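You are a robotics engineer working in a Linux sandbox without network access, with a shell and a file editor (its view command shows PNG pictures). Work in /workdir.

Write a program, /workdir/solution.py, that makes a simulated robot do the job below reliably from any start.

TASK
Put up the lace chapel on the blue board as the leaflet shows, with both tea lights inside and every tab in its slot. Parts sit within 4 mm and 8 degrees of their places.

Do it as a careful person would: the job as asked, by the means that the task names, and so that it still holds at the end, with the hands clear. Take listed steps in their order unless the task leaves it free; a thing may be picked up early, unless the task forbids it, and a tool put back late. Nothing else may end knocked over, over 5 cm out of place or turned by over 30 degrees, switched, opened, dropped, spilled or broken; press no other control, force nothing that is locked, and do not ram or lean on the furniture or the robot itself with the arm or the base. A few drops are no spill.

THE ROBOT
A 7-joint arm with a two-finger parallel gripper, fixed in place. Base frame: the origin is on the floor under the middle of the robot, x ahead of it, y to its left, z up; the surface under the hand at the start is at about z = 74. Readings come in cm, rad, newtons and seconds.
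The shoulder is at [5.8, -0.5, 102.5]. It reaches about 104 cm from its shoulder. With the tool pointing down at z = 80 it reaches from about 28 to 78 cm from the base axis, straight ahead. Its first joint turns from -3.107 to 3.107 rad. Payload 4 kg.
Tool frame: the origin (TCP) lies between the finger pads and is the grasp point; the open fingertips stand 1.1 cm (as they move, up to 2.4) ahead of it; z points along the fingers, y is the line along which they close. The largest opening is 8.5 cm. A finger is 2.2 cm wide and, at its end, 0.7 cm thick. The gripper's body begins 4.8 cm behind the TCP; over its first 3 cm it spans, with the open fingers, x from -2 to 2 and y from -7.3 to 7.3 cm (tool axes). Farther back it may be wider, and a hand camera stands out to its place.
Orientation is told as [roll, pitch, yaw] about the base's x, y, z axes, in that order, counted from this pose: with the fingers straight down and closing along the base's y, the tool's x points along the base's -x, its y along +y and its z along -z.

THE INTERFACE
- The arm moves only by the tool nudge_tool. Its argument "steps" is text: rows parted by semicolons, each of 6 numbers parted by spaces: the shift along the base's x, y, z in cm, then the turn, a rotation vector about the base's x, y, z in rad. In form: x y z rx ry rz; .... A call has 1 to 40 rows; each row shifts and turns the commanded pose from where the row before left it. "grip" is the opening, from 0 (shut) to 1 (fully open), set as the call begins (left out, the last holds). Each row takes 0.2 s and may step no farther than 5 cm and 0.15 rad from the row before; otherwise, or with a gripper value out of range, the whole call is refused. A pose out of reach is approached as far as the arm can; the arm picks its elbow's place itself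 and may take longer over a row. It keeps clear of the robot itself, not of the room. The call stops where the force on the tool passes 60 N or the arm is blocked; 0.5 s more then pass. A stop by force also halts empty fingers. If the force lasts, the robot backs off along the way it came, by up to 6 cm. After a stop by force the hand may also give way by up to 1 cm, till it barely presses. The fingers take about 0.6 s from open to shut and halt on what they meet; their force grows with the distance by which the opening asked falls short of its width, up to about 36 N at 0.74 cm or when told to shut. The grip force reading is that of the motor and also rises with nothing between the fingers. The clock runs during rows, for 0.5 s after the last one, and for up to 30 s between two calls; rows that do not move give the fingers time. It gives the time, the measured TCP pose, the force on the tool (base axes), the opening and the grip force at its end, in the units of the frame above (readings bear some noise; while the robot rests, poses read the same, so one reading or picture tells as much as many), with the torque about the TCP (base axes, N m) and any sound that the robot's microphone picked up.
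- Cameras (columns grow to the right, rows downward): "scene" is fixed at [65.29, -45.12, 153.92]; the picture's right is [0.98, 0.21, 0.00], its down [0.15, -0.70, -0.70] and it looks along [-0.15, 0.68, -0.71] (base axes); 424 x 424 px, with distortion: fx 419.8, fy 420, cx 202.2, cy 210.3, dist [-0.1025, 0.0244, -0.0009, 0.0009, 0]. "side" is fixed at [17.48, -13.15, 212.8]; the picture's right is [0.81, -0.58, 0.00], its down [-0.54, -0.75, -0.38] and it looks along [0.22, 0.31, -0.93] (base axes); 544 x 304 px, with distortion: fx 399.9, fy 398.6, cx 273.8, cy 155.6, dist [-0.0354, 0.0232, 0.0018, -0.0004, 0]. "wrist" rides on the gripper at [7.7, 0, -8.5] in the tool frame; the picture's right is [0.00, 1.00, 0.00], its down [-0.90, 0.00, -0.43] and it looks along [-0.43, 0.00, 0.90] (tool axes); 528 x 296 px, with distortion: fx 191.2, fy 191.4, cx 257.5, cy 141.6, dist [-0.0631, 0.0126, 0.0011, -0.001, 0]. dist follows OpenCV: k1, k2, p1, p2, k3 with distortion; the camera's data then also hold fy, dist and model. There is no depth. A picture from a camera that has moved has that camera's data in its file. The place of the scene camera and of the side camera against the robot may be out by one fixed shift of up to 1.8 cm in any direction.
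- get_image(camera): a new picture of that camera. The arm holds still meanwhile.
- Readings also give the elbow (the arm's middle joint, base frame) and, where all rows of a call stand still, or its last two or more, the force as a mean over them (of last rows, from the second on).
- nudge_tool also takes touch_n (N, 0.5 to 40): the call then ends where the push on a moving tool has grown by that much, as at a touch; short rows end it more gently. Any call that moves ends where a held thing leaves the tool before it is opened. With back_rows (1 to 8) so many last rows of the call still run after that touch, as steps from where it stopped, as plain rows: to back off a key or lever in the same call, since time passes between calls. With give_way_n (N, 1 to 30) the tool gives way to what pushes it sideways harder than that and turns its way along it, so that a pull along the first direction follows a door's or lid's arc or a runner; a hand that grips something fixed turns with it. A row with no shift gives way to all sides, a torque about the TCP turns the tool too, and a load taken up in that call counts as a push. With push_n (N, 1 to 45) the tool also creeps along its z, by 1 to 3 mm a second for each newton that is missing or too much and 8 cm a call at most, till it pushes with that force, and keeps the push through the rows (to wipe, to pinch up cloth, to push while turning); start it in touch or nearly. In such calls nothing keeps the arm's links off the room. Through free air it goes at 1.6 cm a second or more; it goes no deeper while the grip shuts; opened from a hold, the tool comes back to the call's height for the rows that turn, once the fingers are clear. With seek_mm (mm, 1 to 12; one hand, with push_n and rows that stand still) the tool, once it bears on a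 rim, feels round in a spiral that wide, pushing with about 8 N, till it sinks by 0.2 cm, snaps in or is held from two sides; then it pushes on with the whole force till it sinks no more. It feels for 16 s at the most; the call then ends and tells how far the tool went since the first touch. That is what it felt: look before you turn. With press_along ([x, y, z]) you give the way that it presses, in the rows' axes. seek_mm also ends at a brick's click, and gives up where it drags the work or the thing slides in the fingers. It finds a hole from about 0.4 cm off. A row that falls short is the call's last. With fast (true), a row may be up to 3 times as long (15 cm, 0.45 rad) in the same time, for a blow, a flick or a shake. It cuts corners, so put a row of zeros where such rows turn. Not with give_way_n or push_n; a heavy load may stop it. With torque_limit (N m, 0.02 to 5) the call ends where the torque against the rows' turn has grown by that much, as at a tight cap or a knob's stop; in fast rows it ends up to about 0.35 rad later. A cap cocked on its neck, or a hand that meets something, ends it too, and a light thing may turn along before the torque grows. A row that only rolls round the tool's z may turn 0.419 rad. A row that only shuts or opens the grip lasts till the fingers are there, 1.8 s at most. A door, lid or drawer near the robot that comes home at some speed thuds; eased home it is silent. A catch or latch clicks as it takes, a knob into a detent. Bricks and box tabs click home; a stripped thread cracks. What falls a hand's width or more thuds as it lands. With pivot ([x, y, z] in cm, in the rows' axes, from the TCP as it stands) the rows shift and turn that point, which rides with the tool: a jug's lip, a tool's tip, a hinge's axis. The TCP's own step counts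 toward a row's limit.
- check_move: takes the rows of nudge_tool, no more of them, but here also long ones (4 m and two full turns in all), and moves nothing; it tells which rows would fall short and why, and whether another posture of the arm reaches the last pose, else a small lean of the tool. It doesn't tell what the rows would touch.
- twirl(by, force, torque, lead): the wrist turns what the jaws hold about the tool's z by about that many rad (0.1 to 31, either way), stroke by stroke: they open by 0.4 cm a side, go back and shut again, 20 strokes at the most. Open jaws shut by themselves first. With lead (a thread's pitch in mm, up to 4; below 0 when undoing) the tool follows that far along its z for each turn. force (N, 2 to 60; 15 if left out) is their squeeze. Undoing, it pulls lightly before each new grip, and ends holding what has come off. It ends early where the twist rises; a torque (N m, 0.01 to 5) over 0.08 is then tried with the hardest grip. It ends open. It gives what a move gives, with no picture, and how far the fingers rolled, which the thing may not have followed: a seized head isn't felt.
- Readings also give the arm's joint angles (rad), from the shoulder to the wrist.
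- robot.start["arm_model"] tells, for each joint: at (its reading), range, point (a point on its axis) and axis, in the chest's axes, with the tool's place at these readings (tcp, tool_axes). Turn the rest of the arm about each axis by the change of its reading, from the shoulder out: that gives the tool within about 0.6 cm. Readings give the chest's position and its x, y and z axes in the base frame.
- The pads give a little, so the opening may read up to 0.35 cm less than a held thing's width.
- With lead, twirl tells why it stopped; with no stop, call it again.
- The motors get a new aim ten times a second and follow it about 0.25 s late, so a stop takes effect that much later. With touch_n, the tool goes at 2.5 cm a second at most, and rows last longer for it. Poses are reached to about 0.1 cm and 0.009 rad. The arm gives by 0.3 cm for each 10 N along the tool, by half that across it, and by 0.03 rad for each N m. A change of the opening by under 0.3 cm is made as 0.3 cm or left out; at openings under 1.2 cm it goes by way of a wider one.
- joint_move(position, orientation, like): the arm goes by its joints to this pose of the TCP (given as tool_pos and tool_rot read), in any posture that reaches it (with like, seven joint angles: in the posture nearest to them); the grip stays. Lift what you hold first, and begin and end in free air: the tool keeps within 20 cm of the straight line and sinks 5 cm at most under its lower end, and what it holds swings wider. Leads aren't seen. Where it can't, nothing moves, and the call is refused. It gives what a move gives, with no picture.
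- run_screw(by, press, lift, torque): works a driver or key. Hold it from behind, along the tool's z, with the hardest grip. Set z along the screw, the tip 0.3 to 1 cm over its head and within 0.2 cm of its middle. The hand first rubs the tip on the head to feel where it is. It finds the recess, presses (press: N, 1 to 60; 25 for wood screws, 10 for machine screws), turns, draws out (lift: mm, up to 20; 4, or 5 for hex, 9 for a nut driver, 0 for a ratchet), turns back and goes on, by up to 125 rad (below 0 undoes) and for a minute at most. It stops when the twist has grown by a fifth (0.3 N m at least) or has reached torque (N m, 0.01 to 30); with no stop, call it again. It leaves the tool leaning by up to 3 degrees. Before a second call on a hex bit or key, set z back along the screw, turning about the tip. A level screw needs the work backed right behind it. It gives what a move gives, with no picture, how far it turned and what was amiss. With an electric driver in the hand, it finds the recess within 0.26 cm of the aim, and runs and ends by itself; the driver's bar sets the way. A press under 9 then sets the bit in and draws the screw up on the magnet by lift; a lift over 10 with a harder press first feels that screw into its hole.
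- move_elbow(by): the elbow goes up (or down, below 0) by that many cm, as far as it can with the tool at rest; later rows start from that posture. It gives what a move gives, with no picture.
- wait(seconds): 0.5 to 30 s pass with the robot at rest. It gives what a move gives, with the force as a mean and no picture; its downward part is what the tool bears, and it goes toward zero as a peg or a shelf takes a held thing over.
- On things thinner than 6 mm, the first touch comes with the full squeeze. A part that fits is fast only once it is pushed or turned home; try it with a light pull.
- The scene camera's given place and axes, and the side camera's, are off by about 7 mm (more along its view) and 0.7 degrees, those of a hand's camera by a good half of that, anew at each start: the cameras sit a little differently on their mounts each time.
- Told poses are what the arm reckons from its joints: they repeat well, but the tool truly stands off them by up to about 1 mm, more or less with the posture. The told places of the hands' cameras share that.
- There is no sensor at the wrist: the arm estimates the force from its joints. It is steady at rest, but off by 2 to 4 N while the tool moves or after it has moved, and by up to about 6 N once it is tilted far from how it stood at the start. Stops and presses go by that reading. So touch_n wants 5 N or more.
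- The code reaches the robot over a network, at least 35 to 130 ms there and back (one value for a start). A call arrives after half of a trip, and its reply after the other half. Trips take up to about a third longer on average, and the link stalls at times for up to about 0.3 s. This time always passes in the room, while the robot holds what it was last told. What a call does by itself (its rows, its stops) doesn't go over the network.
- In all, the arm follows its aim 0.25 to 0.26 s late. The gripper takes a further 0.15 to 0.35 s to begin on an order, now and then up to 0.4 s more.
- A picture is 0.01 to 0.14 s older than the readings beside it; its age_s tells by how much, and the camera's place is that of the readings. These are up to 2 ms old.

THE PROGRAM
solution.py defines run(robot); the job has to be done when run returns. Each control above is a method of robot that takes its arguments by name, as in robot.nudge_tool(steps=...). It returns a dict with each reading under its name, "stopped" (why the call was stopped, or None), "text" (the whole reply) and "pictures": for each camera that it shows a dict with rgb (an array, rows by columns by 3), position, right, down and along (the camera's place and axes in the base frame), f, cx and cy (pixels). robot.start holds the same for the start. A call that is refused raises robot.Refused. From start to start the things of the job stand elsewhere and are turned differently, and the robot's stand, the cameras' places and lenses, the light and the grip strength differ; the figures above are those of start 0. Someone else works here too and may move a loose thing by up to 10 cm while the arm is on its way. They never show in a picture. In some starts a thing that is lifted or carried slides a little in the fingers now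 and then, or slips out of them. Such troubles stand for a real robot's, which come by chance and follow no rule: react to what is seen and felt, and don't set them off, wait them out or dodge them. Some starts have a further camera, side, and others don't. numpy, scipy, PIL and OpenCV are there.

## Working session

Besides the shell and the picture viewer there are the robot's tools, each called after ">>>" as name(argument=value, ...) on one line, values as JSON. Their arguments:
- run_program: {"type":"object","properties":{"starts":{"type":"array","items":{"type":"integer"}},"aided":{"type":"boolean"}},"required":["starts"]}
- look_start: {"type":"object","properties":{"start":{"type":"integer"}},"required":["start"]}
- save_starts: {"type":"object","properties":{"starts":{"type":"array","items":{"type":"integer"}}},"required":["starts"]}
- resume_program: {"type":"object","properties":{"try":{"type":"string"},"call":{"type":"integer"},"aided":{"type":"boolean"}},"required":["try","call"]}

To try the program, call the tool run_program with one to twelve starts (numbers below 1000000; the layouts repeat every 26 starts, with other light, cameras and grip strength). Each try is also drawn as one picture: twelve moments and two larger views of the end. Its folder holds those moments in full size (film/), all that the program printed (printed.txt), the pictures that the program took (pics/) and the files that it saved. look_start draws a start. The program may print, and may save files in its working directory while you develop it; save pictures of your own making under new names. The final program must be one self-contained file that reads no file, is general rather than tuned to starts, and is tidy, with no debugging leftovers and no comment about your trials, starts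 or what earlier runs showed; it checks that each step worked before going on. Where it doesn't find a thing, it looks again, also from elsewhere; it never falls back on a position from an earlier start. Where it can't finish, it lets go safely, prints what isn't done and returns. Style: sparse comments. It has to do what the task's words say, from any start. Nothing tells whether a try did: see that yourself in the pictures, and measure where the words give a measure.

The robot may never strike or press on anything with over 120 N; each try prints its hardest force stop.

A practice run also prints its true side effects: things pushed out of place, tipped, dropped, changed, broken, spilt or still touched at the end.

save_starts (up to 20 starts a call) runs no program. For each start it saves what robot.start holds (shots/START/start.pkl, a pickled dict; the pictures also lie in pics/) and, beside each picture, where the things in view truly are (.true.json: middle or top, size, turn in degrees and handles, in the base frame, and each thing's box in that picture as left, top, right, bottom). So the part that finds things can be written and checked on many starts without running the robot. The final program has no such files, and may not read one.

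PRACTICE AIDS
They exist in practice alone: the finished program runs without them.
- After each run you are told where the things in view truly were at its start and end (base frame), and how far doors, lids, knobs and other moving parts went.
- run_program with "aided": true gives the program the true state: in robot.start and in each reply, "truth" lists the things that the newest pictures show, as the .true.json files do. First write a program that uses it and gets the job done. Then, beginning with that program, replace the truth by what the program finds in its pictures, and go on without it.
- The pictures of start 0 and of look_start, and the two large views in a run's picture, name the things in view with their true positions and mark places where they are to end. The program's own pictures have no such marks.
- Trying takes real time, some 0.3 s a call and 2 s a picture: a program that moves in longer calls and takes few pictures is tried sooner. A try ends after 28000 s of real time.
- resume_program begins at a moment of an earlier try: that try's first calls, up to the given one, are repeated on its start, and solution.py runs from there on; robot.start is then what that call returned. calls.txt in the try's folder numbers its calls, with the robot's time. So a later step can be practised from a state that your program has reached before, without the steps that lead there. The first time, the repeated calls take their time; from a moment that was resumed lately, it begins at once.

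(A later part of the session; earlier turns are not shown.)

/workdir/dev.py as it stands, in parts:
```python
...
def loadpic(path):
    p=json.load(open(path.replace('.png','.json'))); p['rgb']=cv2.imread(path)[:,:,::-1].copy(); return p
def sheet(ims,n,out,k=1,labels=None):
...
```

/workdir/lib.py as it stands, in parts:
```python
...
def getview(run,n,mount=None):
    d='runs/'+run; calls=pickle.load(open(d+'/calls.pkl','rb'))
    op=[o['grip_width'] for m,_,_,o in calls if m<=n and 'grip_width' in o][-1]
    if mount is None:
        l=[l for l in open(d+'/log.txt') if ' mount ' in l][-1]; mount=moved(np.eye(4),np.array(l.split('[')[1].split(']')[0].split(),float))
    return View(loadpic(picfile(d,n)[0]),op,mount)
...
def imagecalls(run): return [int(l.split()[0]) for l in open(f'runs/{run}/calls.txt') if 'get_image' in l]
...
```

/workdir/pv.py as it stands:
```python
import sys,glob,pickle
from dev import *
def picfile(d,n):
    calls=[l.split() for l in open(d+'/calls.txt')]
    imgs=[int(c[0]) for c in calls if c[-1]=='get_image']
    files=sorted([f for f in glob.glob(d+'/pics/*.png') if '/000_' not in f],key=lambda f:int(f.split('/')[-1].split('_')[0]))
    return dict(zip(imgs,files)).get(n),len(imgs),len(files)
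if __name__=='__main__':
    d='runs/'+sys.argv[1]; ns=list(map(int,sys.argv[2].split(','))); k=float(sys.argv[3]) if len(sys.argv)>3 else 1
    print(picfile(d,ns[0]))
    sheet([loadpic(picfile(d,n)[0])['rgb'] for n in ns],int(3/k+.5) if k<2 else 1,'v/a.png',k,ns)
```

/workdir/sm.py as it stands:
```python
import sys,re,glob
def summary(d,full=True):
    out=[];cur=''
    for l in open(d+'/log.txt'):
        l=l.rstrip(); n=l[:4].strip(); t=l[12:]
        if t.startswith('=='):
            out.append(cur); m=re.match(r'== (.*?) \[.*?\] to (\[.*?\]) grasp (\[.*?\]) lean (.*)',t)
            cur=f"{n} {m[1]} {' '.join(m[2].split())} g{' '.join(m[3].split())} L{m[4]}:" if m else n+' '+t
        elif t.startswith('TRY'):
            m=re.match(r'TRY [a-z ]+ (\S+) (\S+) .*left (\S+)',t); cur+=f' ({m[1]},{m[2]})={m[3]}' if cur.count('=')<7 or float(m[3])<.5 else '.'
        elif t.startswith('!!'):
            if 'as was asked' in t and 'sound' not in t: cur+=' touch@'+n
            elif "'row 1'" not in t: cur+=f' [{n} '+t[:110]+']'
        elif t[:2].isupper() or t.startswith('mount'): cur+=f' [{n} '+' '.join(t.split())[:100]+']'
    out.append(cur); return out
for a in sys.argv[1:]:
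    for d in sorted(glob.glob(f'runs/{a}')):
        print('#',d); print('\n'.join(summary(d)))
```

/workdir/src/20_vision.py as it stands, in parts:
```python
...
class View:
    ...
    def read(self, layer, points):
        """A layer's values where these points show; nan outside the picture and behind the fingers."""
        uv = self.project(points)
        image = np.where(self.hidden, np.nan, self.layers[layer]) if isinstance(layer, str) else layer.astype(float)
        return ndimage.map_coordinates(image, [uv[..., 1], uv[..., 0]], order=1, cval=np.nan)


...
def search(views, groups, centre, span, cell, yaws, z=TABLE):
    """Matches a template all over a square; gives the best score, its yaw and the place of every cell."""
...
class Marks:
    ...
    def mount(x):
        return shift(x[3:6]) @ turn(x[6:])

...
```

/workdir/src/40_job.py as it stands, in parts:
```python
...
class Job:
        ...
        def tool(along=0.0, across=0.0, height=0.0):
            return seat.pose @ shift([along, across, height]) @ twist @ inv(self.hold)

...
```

```bash
cd /workdir; cat > sq.py <<'E'
import sys,re,glob
args=sys.argv[1:]; sys.argv=sys.argv[:1]
from sm import summary
for a in args:
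  for d in sorted(glob.glob(f'runs/{a}')):
    print('#',d,open(d+'/printed.txt').read().strip()[-200:]); ok=0
    for l in summary(d):
        l=re.sub(r' g\[.*?\]','',l); l=re.sub(r"\[\d+ !! .*?left the tool.*?\]",'',l)
        if re.search(r': \(0,0\)=-?0\.[01]\d$',l) or re.search(r': \[\d+ SET [a-z ]+ left -?0\.[01]\d\] \[\d+ CHECK True \[ ?-?0\.[01 ]\d? *-?0\.[01 ][^\]]*\]\]$',l) or re.match(r' \[\d+ mount.*error 0.0[01]\d \d\]$',l): ok+=1
        else: print('  ',l[:400])
    print('   plain:',ok)
E
python3 sq.py '015*'
```

```text
# runs/015_start0 .py:1030: RuntimeWarning: invalid value encountered in arccos
  trace('==', part.kind, xyt(part.pose), 'to', xyt(seat.local), 'grasp', G[:3, 3].round(1), 'lean %.0f' % np.degrees(np.arccos(-G[2, 2])))
    [23 ELSEWHERE] [31 ELSEWHERE] [36 mount [ 0.1851 0.0131 0.7498 -0.0033 -0.0039 0.0021] [ 55.31 22.13 -135.94] error 0.010 8]
   60 tea light [-6.8 2.8 0. ] L15:  [69 TROUBLE the part left the tool [82.43 -5.28 0.78] 92.41]
   225 tall wall [-6.8 5.6 0. ] L0:  [234 TROUBLE the part left the tool [53.32 34.68 88.79] 104.54]
   253 tall wall [-6.8 5.6 0. ] L0: (0,0)=0.24
   306 roof [3.9 2.8 0. ] L0:  [316 TROUBLE the part left the tool [29.14 52.19 68.33] 94.91]
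   361 fence [-12. -6.2 180. ] L0: (0,0)=1.34 [392 SLID 0.14] (0,0)=1.22 (0,0.08)=1.21 (0,-0.08)=1.22 (0.08,0)=1.21 (-0.08,0)=1.21 [434 SLID 0.02] (0,0)=1.18.... [476 SLID -0.02].... [500 TROUBLE the fence does not go into its slot [59.49 34.78 43.75] 79.95]
   519 fence [-12. -6.2 180. ] L0: (0,0)=1.34 [548 SLID 0.14] (0,0)=1.21 (0,0.08)=1.20 (0,-0.08)=1.21 (0.08,0)=1.23 (-0.08,0)=1.21 [591 SLID -0.02] (0,0)=1.21.... [633 SLID 0.02].... [657 TROUBLE the fence does not go into its slot [59.52 34.82 44.09] 79.97]
   plain: 13
# runs/015_start1 
   80 long wall [3.9 6.4 0. ] L0: (0,0)=1.13 [112 SLID -0.06] (0,0)=0.06
   180 gable [ 9.4 2.8 -90. ] L0: (0,0)=1.15 [211 SLID -0.06] (0,0)=1.01 (0,0.08)=1.19 (0,-0.08)=1.04 (0.08,0)=0.05
   245 tall wall [-9.6 2.8 90. ] L0: [247 ELSEWHERE] touch@254 [254 TROUBLE the hand met something on its way to the tall wall [49.22 3.6 89.99] 89.41]
   255 tall wall [-6.8 5.6 0. ] L0: [257 ELSEWHERE] [266 TROUBLE the fingers did not get the tall wall [49.09 3.5 89.93] 86.19]
   267 tall wall [-6.8 5.6 0. ] L0: [269 ELSEWHERE] touch@277 [277 TROUBLE the hand met something on its way to the tall wall [52.98 3.6 89.99] 89.44]
   278 tall wall [-6.8 5.6 0. ] L0: [280 ELSEWHERE] [285 TROUBLE the narrow rack was moved [49.08 3.49 90.22] 91.42]
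   plain: 17
# runs/015_start13 Stopped: a pose was out of reach
    [25 !! {'out of reach, approached as far as the arm can': "row 10 (row 10: the arm would meet the robot's body; sh]
   plain: 0
# runs/015_start16 Stopped: a pose was out of reach
    [25 !! {'out of reach, approached as far as the arm can': "row 10 (row 10: the arm would meet the robot's body; sh]
   plain: 0
# runs/015_start5 .py:1030: RuntimeWarning: invalid value encountered in arccos
  trace('==', part.kind, xyt(part.pose), 'to', xyt(seat.local), 'grasp', G[:3, 3].round(1), 'lean %.0f' % np.degrees(np.arccos(-G[2, 2])))
   plain: 20
# runs/015_start6 Stopped: the board is not to be seen
    [16 ELSEWHERE] [18 ELSEWHERE] [20 ELSEWHERE]
   plain: 0
# runs/015_start8 Stopped: a pose was out of reach
    [25 !! {'out of reach, approached as far as the arm can': "row 10 (row 10: the arm would meet the robot's body; sh]
   plain: 0
# runs/015_start9 
   107 gable [-1.6 2.8 90. ] L0: (0,0)=0.22
   188 tall wall [-6.8 5.6 0. ] L0: [190 ELSEWHERE] touch@197 [197 TROUBLE the hand met something on its way to the tall wall [ 52.1 -5.11 -83. ] 89.53]
   198 tall wall [-6.8 5.6 0. ] L0: [200 ELSEWHERE] touch@207 [207 TROUBLE the hand met something on its way to the tall wall [ 52.09 -5.11 -83.28] 89.55]
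   208 tall wall [-6.8 5.6 0. ] L0: [210 ELSEWHERE] touch@217 [217 TROUBLE the hand met something on its way to the tall wall [ 52.23 -5.19 -82.83] 90.08]
   218 tall wall [-6.8 5.6 0. ] L0: [220 ELSEWHERE] [225 TROUBLE the narrow rack was moved [ 55.83 -4.68 -82.83] 91.41]
   226 tall wall [-6.8 5.6 0. ] L0: (0,0)=1.67 [247 SLID 1.66] (0,0)=0.02
   316 roof [3.9 2.8 0. ] L0: touch@331 [336 SET roof left 1.00] [340 CHECK True [0.16 1.28 0.18]]
   447 fence [ 5.6 -6.2 180. ] L38: (0,0)=0.54
   471 fir [-13.4 4.5 0. ] L8: (0,0)=1.14 [501 SLID -0.07] (0,0)=1.19 (0,0.08)=1.18 (0,-0.08)=1.17 (0.08,0)=1.19 (-0.08,0)=1.18 [543 SLID -0.02] (0,0)=1.22.... [585 SLID -0.01].... [609 TROUBLE the fir does not go into its slot [ 57.24 -29.19 -3.59] 83.34]
   628 fir [13.4 5.5 0. ] L23: (0,0)=1.65 [658 SLID 0.45] (0,0)=1.19 (0,0.08)=1.17 (0,-0.08)=1.18 (0.08,0)=1.16 (-0.08,0)=1.16 [700 SLID -0.03] (0,0)=1.20.... [742 SLID -0.01].... [766 TROUBLE the fir does not go into its slot [ 28.89 -28.44 176.91] 83.74]
   785 fir [ 13.4 -0.5 180. ] L0: (0,0)=1.05 [815 SLID -0.14] (0,0)=1.18 (0,0.08)=1.19 (0,-0.08)=1.18 (0.08,0)=1.19 (-0.08,0)=1.17 [858 SLID -0.05] (0,0)=1.23.... [900 SLID -0.02].... [924 TROUBLE the fir does not go into its slot [ 30. -21.54 -5.08] 83.25]
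   plain: 12
```

```bash
cd /workdir && grep '!!' runs/015_start{8,13}/log.txt | grep -v "row 1'" | cut -c1-260; python3 - <<'E'
from lib import *
for s in (8,13):
  for n,name,k,o in pickle.load(open(f'runs/015_start{s}/calls.pkl','rb')):
    if 19<=n<=25 and name!='get_image': print(n,name,np.array(o['tool_pos']),np.array(o['joint angles']),o['elbow'])
E
grep -e 'narrow rack' -A1 runs/015_start1/log.txt | grep -e narrow -e others | head -9 | cut -c1-330; grep -h 'SET spire' runs/015*/log.txt;  awk '($1>=305 && $1<=372)' runs/015_start9/log.txt | grep -v '   h ' | cut -c1-170
```

```text
runs/015_start8/log.txt:  25   48.8 !! {'out of reach, approached as far as the arm can': "row 10 (row 10: the arm would meet the robot's body; short by 1.9 cm and 0.052 rad)"}
runs/015_start13/log.txt:  25   51.0 !! {'out of reach, approached as far as the arm can': "row 10 (row 10: the arm would meet the robot's body; short by 3.0 cm and 0.087 rad)"}
19 nudge_tool [ 42.28  -0.06 118.68] [-0.628 -0.021 -0.595  1.447 -0.019  1.499  0.033] [4.6, 0.2, 144.5]
21 nudge_tool [ 44.65  38.42 117.16] [-0.051  0.169 -0.976  1.578  0.274  0.784 -0.208] [12.6, -1.18, 144.01]
23 nudge_tool [ 29.44  27.63 118.62] [-0.161 -0.017 -0.988  1.44  -0.019  1.501  0.044] [4.71, -0.6, 144.51]
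25 nudge_tool [  4.63  38.39 117.59] [ 0.377 -0.236 -0.897  1.634 -0.326  1.255  0.351] [-3.27, -4.51, 143.3]
19 nudge_tool [ 42.31  -0.08 118.59] [-0.106 -0.03  -0.093  1.463 -0.007  1.497  0.009] [4.69, -0.39, 144.49]
21 nudge_tool [ 44.74  38.47 117.18] [ 0.347  0.106 -0.482  1.59   0.094  0.759 -0.07 ] [10.1, 0.8, 144.41]
23 nudge_tool [ 29.41  27.69 118.73] [ 0.347 -0.026 -0.497  1.452 -0.012  1.496  0.026] [4.89, -1.1, 144.5]
25 nudge_tool [  5.71  38.46 117.62] [ 0.555 -0.171 -0.805  1.618 -0.211  1.243  0.229] [-0.1, -4.59, 143.88]
  14   26.4 narrow rack [(0.7, [47.67, 3.67, -1.15]), (0.66, [45.0, 4.0, 0.0])]
  14   26.4 [('leaflet', [68.0, -19.0, -91.28]), ('leaflet', [60.67, 53.67, -90.14]), ('board', [47.35, -19.81, -105.01]), ('narrow rack', [47.72, 3.64, -0.49]), ('wide rack', [39.03, -46.93, 2.83]), ('roof', [62.58, 19.79, 80.3]), ('spire', [38.62, 18.49, 79.01]), ('tea light', [51.88, -60.28, 1.15]), ('tea light', [65.42, -51.
 247  318.1 sight narrow rack n 52 support 0.0 share 0.33 [47.25  3.47  0.14] moved [ 0.   -0.07  0.1 ]
 247  318.1    others [([47.25, 3.46, 0.16], [52.0, 0.0, 0.33]), ([48.86, 3.46, 0.14], [55.0, 3.0, 0.93]), ([45.25, 3.46, 0.18], [50.0, 0.0, 0.08]), ([53.81, 3.47, 0.14], [42.0, 1.0, 0.2])]
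 249  324.5 sight narrow rack n 29 support 0.0 share 1.00 [47.25  3.54  0.01] moved [-0.   -0.   -0.02]
 252  329.3 sight narrow rack n 50 support 0.0 share 0.25 [47.25  3.49  0.05] moved [ 0.   -0.05  0.04]
 252  329.3    others [([47.25, 3.47, 0.14], [50.0, 0.0, 0.25]), ([48.88, 3.48, 0.15], [56.0, 3.0, 0.93]), ([45.58, 3.47, 0.22], [48.0, 0.0, 0.25]), ([53.58, 3.48, 0.18], [44.0, 0.0, 0.11])]
 257  335.0 sight narrow rack n 50 support 0.0 share 0.33 [47.25  3.47  0.13] moved [ 0.   -0.07  0.11]
 257  335.0    others [([47.25, 3.46, 0.15], [50.0, 0.0, 0.33]), ([48.86, 3.46, 0.15], [55.0, 3.0, 0.93]), ([45.25, 3.46, 0.21], [49.0, 0.0, 0.08]), ([53.76, 3.48, 0.08], [46.0, 1.0, 0.22])]
 357  502.2 SET spire left 0.04
 416  574.2 SET spire left -0.14
 343  481.0 SET spire left 0.12
 361  478.8 SET spire left -0.10
 313  417.9 TRY tall wall 0 0 left -0.02
 316  422.1 plan cost 0.1
 316  422.1 == roof [63.95 11.24 42.55] to [3.9 2.8 0. ] grasp [ 0.  -0.   7.5] lean 0
 316  422.1 go over z 94.0 room 4.0 strain -9.1
 318  426.3 sight roof n 79 support 18.7 share 1.00 [63.57 11.37 42.87] moved [-0.19  0.35  0.32]
 320  428.1 sight roof n 59 support 11.1 share 1.00 [63.63 11.27 42.82] moved [-0.03 -0.11 -0.06]
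 323  432.4 gripped 0.24 [ 0.023 -0.058 -0.004  0.004  0.001 -0.002] [ 0.     0.02   0.02  -0.012 -0.003  0.   ] [ 0.2  0.4 -0.4] q [0.14, 0.881, -0.11, 1.265, 0.11, 1.0,
 324  432.4 sight roof n 66 support 12.1 share 1.00 [63.67 11.24 43.03] moved [ 0.01 -0.05  0.22]
 325  434.1 go over z 99.9 room 2.6 strain -7.1
 327  439.4 sight board n 69 support 6.0 share 0.64 [ 43.26 -23.82 176.57] moved [ 0.15 -0.03  0.08]
 327  439.4    others [([43.25, -23.82, 176.56], [69.0, 6.0, 0.64]), ([38.4, -23.51, 176.48], [58.0, 0.0, 0.2]), ([43.25, -23.82, 176.55], [69.0, 6.0, 0.64]), ([32.09, -2
 329  441.5 sight board n 75 support 13.0 share 0.78 [ 43.35 -23.8  176.53] moved [-0.08 -0.03 -0.04]
 331  444.7 !! {'stopped': "stopped in row 8: the force on the tool changed by as much as was asked; the commanded pose now lies on the row's line, as far along as the to
 336  448.4 SET roof left 1.00
 340  452.4 sight board n 75 support 13.0 share 0.78 [ 43.37 -23.78 176.53] moved [-0.02 -0.02  0.  ]
 340  452.4 sight roof n 20 support 0.0 share 0.02 [ 39.15 -26.32  -4.95] moved [-0.15  0.01 -1.48]
 340  452.4    others [([39.09, -27.21, -3.37], [42.0, 11.09, 0.5]), ([39.07, -27.6, -3.29], [43.0, 11.09, 0.52]), ([37.9, -27.33, -0.86], [20.0, 1.01, 0.15]), ([40.97, -
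 340  452.4 CHECK True [0.16 1.28 0.18]
 340  452.4 plan cost 0.0
 340  452.4 == spire [48.17 12.56 56.33] to [-6.8  2.8  0. ] grasp [ 0.  -0.   9.3] lean 0
 340  452.4 go over z 92.3 room 3.7 strain -9.6
 343  458.1 sight spire n 43 support 20.0 share 0.84 [48.   12.5  58.09] moved [-0.15  0.11  1.76]
 345  459.3 sight spire n 41 support 18.0 share 0.76 [47.95 12.49 58.09] moved [-0.03  0.04  0.  ]
 348  464.0 gripped 1.48 [ 0.005 -0.015 -0.018  0.002  0.008  0.001] [ 0.04   0.07   0.01   0.001 -0.002 -0.   ] [ 0.3  0.1 -0.1] q [0.206, 0.585, -0.113, 1.827, 0.087, 0
 349  464.0 sight spire n 38 support 13.0 share 1.00 [47.94 12.61 58.1 ] moved [0.09 0.06 0.01]
 350  465.6 go over z 103.1 room 3.7 strain -10.7
 352  470.8 sight board n 69 support 28.0 share 1.00 [ 43.3  -23.95 176.43] moved [ 0.06  0.18 -0.1 ]
 354  472.0 sight board n 72 support 28.0 share 1.00 [ 43.33 -23.9  176.62] moved [-0.03 -0.05  0.19]
 361  478.8 SET spire left -0.10
 365  483.0 sight board n 119 support 33.0 share 1.00 [ 43.37 -23.87 176.55] moved [-0.03 -0.03 -0.07]
 365  483.0 sight spire n 22 support 10.0 share 0.50 [ 50.02 -27.18  -2.83] moved [ 0.04 -0.11  0.63]
 365  483.0    others [([50.02, -27.19, -2.73], [22.0, 10.0, 0.5]), ([50.02, -27.19, -2.73], [22.0, 10.0, 0.5]), ([52.15, -27.24, -1.65], [10.0, 0.0, 0.07]), ([50.02, -27
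 365  483.0 CHECK True [-0.04  0.11  0.63]
 365  483.0 plan cost 25.2
 365  483.0 == fence [38.03 -6.83 97.22] to [-12.   -6.2 180. ] grasp [-0.1  0.   4.1] lean 4
 365  483.0 go over z 94.0 room 2.7 strain -3.4
 368  490.0 sight narrow rack n 84 support 25.0 share 1.00 [51.1  -5.03  7.36] moved [-0.11  0.14  0.14]
 370  492.0 sight narrow rack n 47 support 9.0 share 1.00 [51.14 -5.02  7.36] moved [0.05 0.   0.  ]
```

View /workdir/runs/015_start9/film.png

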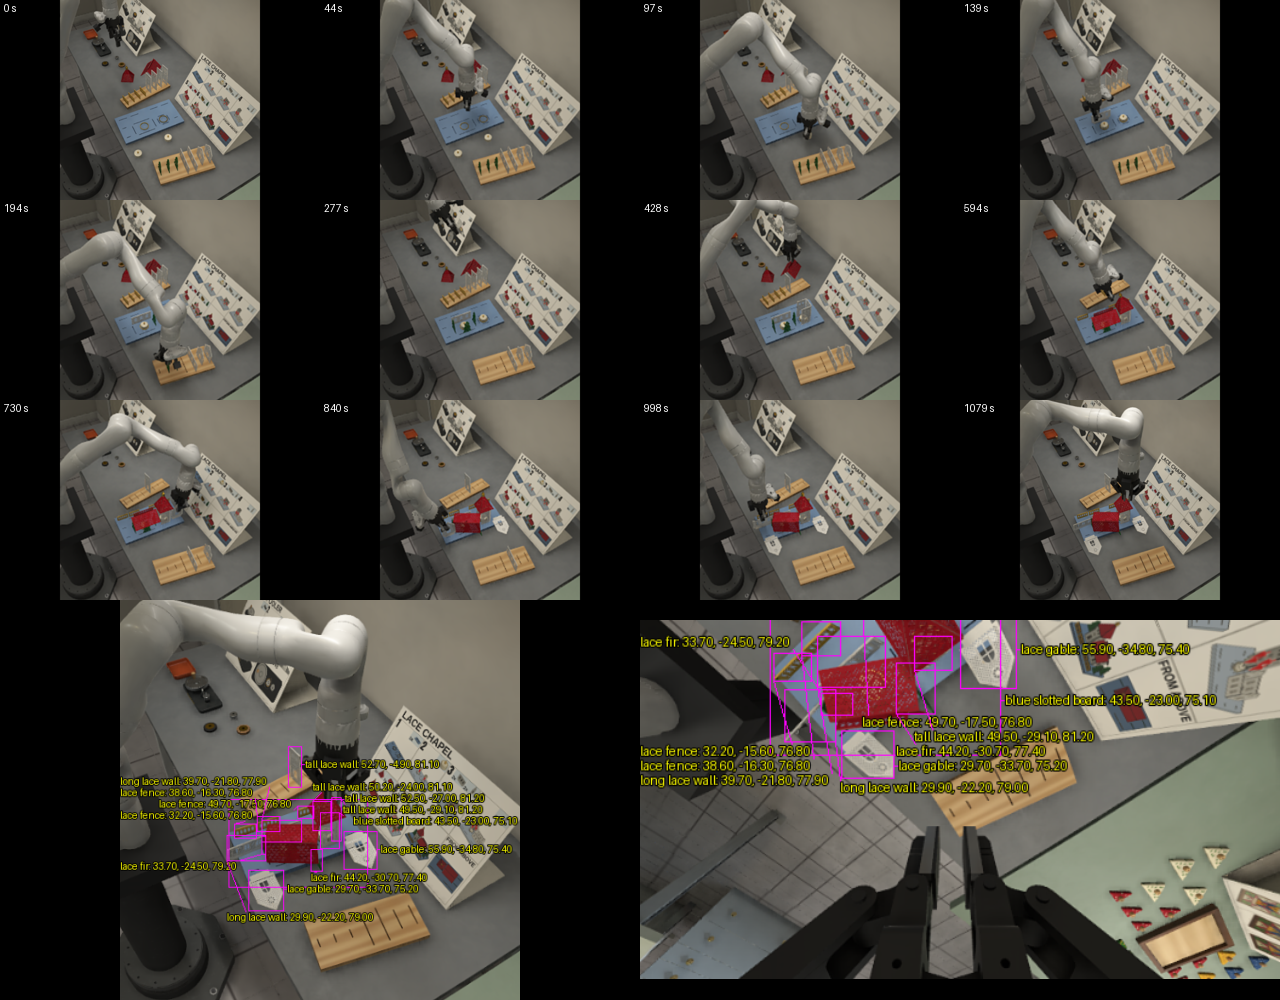

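```bash
cd /workdir && for s in 8 13 16 9; do head -6 runs/015_start$s/log.txt | cut -c13-130; done; cat > t3.py <<'E'
from lib import *
ims=[]
for run,n in (('015_start9',14),('015_start8',14),('015_start13',12)):
    v=getview(run,n,np.eye(4)); L=v.layers
    c=sum(L[k][...,None]*np.array(c) for k,c in dict(blue=(0,0,255),red=(255,0,0),green=(0,255,0),yellow=(150,100,0),gold=(100,150,0),pale=(255,255,255),grey=(60,60,60)).items())
    ims+=[v.lens['rgb'][:200],c[:200]]
sheet(ims[::2]+ims[1::2],3,'v/a.png')
E
rm -f v/a.png; python3 t3.py
```

```text
board [(0.81, [40.0, -23.67, 76.2]), (0.61, [40.67, -21.33, 75.06])]
narrow rack [(0.61, [45.0, 1.33, 3.44]), (0.53, [48.67, -47.67, 0.0])]
wide rack [(0.72, [46.67, -49.33, 3.44]), (0.66, [47.67, -49.0, -173.22])]
roof [(0.72, [41.0, 19.0, 84.8]), (0.51, [41.33, 20.67, 88.24])]
spire [(0.52, [29.83, 20.17, 0.57]), (0.43, [29.67, 22.5, 16.62])]
tea light [(0.87, [56.33, -65.17, -1.15]), (0.69, [37.67, -62.83, -1.15])]
board [(0.68, [46.0, -10.0, 9.17]), (0.57, [44.33, -10.0, 9.17])]
narrow rack [(0.72, [49.0, 9.33, -1.9]), (0.67, [45.0, 9.33, 0.0])]
wide rack [(0.81, [47.0, -29.0, -1.15]), (0.59, [41.67, -29.0, 0.0])]
roof [(0.71, [56.33, 24.67, 169.02]), (0.55, [56.0, 23.33, 167.88])]
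spire [(0.76, [36.83, 30.0, 86.52])]
tea light [(0.92, [29.5, -48.67, -1.15]), (0.8, [49.0, -56.5, 1.15])]
board [(0.72, [46.0, -13.67, 162.72]), (0.63, [51.33, -15.33, 164.44])]
narrow rack [(0.64, [44.0, 5.0, 0.0]), (0.61, [41.67, 4.67, 1.15])]
wide rack [(0.73, [51.67, -47.33, -20.24]), (0.61, [50.33, -46.67, -19.66])]
roof [(0.67, [57.33, 19.33, 18.91]), (0.56, [58.67, 19.67, 18.91])]
spire [(0.56, [31.83, 20.33, 86.52]), (0.44, [29.17, 19.67, 20.05])]
tea light [(0.89, [62.67, -33.5, -1.15]), (0.83, [41.17, -62.33, 1.15]), (0.61, [119.67, -59.0, -1.15])]
board [(0.86, [43.0, -23.33, 176.47]), (0.67, [45.0, -23.33, 176.47])]
narrow rack [(0.89, [50.67, -4.67, 5.73]), (0.69, [49.0, -5.0, 5.73])]
wide rack [(0.83, [44.67, -52.33, 168.45]), (0.7, [43.33, -52.33, 168.45])]
roof [(0.77, [63.0, 11.67, 42.4]), (0.53, [64.67, 13.0, 42.97])]
spire [(0.87, [47.33, 12.67, 57.87])]
tea light [(0.98, [29.33, -37.83, 1.15]), (0.97, [46.0, -37.33, 0.0])]
```

View /workdir/v/a.png

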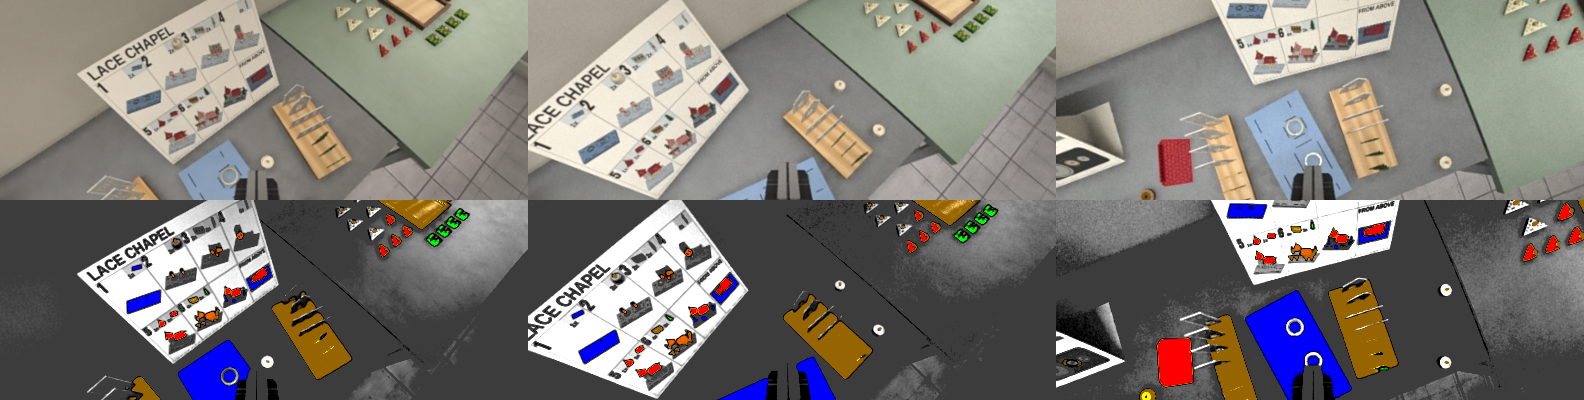

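```bash
cd /workdir && awk '($1>=60 && $1<=70)||($1>=231&&$1<=235)||($1>=312&&$1<=317)' runs/015_start0/log.txt | grep -v -e sight -e plan| cut -c1-200; cat > t3.py <<'E'
from lib import *
run='015_start0'
for n,name,k,o in pickle.load(open(f'runs/{run}/calls.pkl','rb')):
    if n in (68,69,233,234,315,316):
        st=np.array([r.split() for r in k['steps'].split(';')],float); print(n,o['time_s'],o['tool_pos'],o['grip_width'],len(st),st[:14,:3].round(1).tolist(),[x for x in o['text'].split('\n') if 'sound' in x or 'heard' in x])
I=imagecalls(run)
L=[m for n in (69,234,316) for m in [i for i in I if i>n][2:5]]
sheet([loadpic(picfile('runs/'+run,n)[0])['rgb'][:200] for n in L],3,'v/a.png',1,L)
E
rm -f v/a.png; python3 t3.py
```

```text
  60  104.2 CHECK True [0.   0.06 0.  ]
  60  104.2 == tea light [82.66 -5.33  1.15] to [-6.8  2.8  0. ] grasp [-0.3  0.   3. ] lean 15
  60  104.2 go over z 92.0 room 4.0 strain -1.1
  67  114.5 gripped 3.29 [ 0.017  0.043  0.003  0.002 -0.    -0.004] [ 0.     0.01   0.03   0.    -0.001 -0.002] [ 1.3 -0.7  2.3] q [-0.019, 1.194, 0.195, 0.74, -0.25, 0.962, 0.201]
  68  116.0 go over z 94.0 room 3.9 strain -0.4
  69  117.9 !! {'stopped': 'stopped in row 8: the held thing left the tool; the commanded pose is now the measured one'}
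  69  117.9 TROUBLE the part left the tool [82.43 -5.28  0.78] 92.41
  70  117.9 snap trouble
 232  331.6 gripped 0.22 [-0.016 -0.018 -0.094  0.    -0.003  0.003] [ 0.02   0.02   0.09  -0.     0.    -0.007] [ 1.2 -0.6  0.6] q [0.705, 0.744, -0.375, 1.443, 0.3, 1.009, 1.272]
 233  333.1 go over z 104.3 room 2.7 strain -1.8
 234  337.7 !! {'stopped': 'stopped in row 20: the held thing left the tool; the commanded pose is now the measured one'}
 234  337.7 TROUBLE the part left the tool [53.32 34.68 88.79] 104.54
 235  337.7 snap trouble
 313  445.9 gripped 0.22 [ 0.058 -0.037 -0.084 -0.005 -0.002  0.003] [-0.07   0.03   0.08   0.01   0.003 -0.   ] [ 1.7 -0.9 -0.7] q [0.993, 0.866, -0.297, 1.342, 0.271, 0.97, -0.152]
 315  447.6 go over z 101.9 room 4.0 strain -7.6
 316  449.3 !! {'stopped': 'stopped in row 6: the held thing left the tool; the commanded pose is now the measured one'}
 316  449.3 TROUBLE the part left the tool [29.14 52.19 68.33] 94.91
 317  449.3 snap trouble
68 116.0 [82.39, -5.21, 79.61] 3.26 5 [[0.0, 0.0, 0.5], [0.0, 0.0, 0.5], [0.0, 0.0, 0.5], [0.0, 0.0, 0.5], [0.0, 0.0, 0.5]] []
69 117.9 [82.43, -5.28, 92.41] 0.0 21 [[0.0, 0.0, 1.8], [0.0, 0.0, 1.8], [0.0, 0.0, 1.8], [0.0, 0.0, 1.8], [0.0, 0.0, 1.8], [0.0, 0.0, 1.8], [0.0, 0.0, 1.8], [0.0, 0.0, 1.8], [-0.5, 2.9, 0.2], [-0.7, 2.8, 0.1], [-0.9, 2.8, 0.1], [-1.1, 2.7, 0.1], [-1.3, 2.6, 0.1], [-1.5, 2.5, 0.0]] ['heard: thud']
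233 333.1 [38.38, 42.63, 88.62] 0.22 5 [[0.0, 0.0, 0.5], [0.0, 0.0, 0.5], [0.0, 0.0, 0.5], [0.0, 0.0, 0.5], [0.0, 0.0, 0.5]] []
234 337.7 [53.32, 34.68, 104.54] 0.0 30 [[0.0, 0.0, 2.0], [0.0, 0.0, 2.0], [0.0, 0.0, 2.0], [0.0, 0.0, 2.0], [0.0, 0.0, 2.0], [0.0, 0.0, 2.0], [0.0, 0.0, 2.0], [0.0, 0.0, 2.0], [1.4, -0.5, 0.1], [1.4, -0.5, 0.1], [1.3, -0.6, 0.0], [1.3, -0.6, 0.0], [1.3, -0.6, 0.0], [1.3, -0.6, 0.0]] ['heard: thud']
315 447.6 [29.12, 52.16, 83.97] 0.22 5 [[0.0, 0.0, 0.5], [0.0, 0.0, 0.5], [0.0, 0.0, 0.5], [0.0, 0.0, 0.5], [0.0, 0.0, 0.5]] []
316 449.3 [29.14, 52.19, 94.91] 0.0 24 [[0.0, 0.0, 2.0], [0.0, 0.0, 2.0], [0.0, 0.0, 2.0], [0.0, 0.0, 2.0], [0.0, 0.0, 2.0], [0.0, 0.0, 2.0], [0.0, 0.0, 2.0], [0.0, 0.0, 2.0], [0.0, 0.0, 2.0], [2.6, -1.6, 0.0], [2.5, -1.8, 0.0], [2.4, -1.9, 0.0], [2.3, -2.0, 0.0], [2.1, -2.1, 0.0]] ['heard: thud']
```

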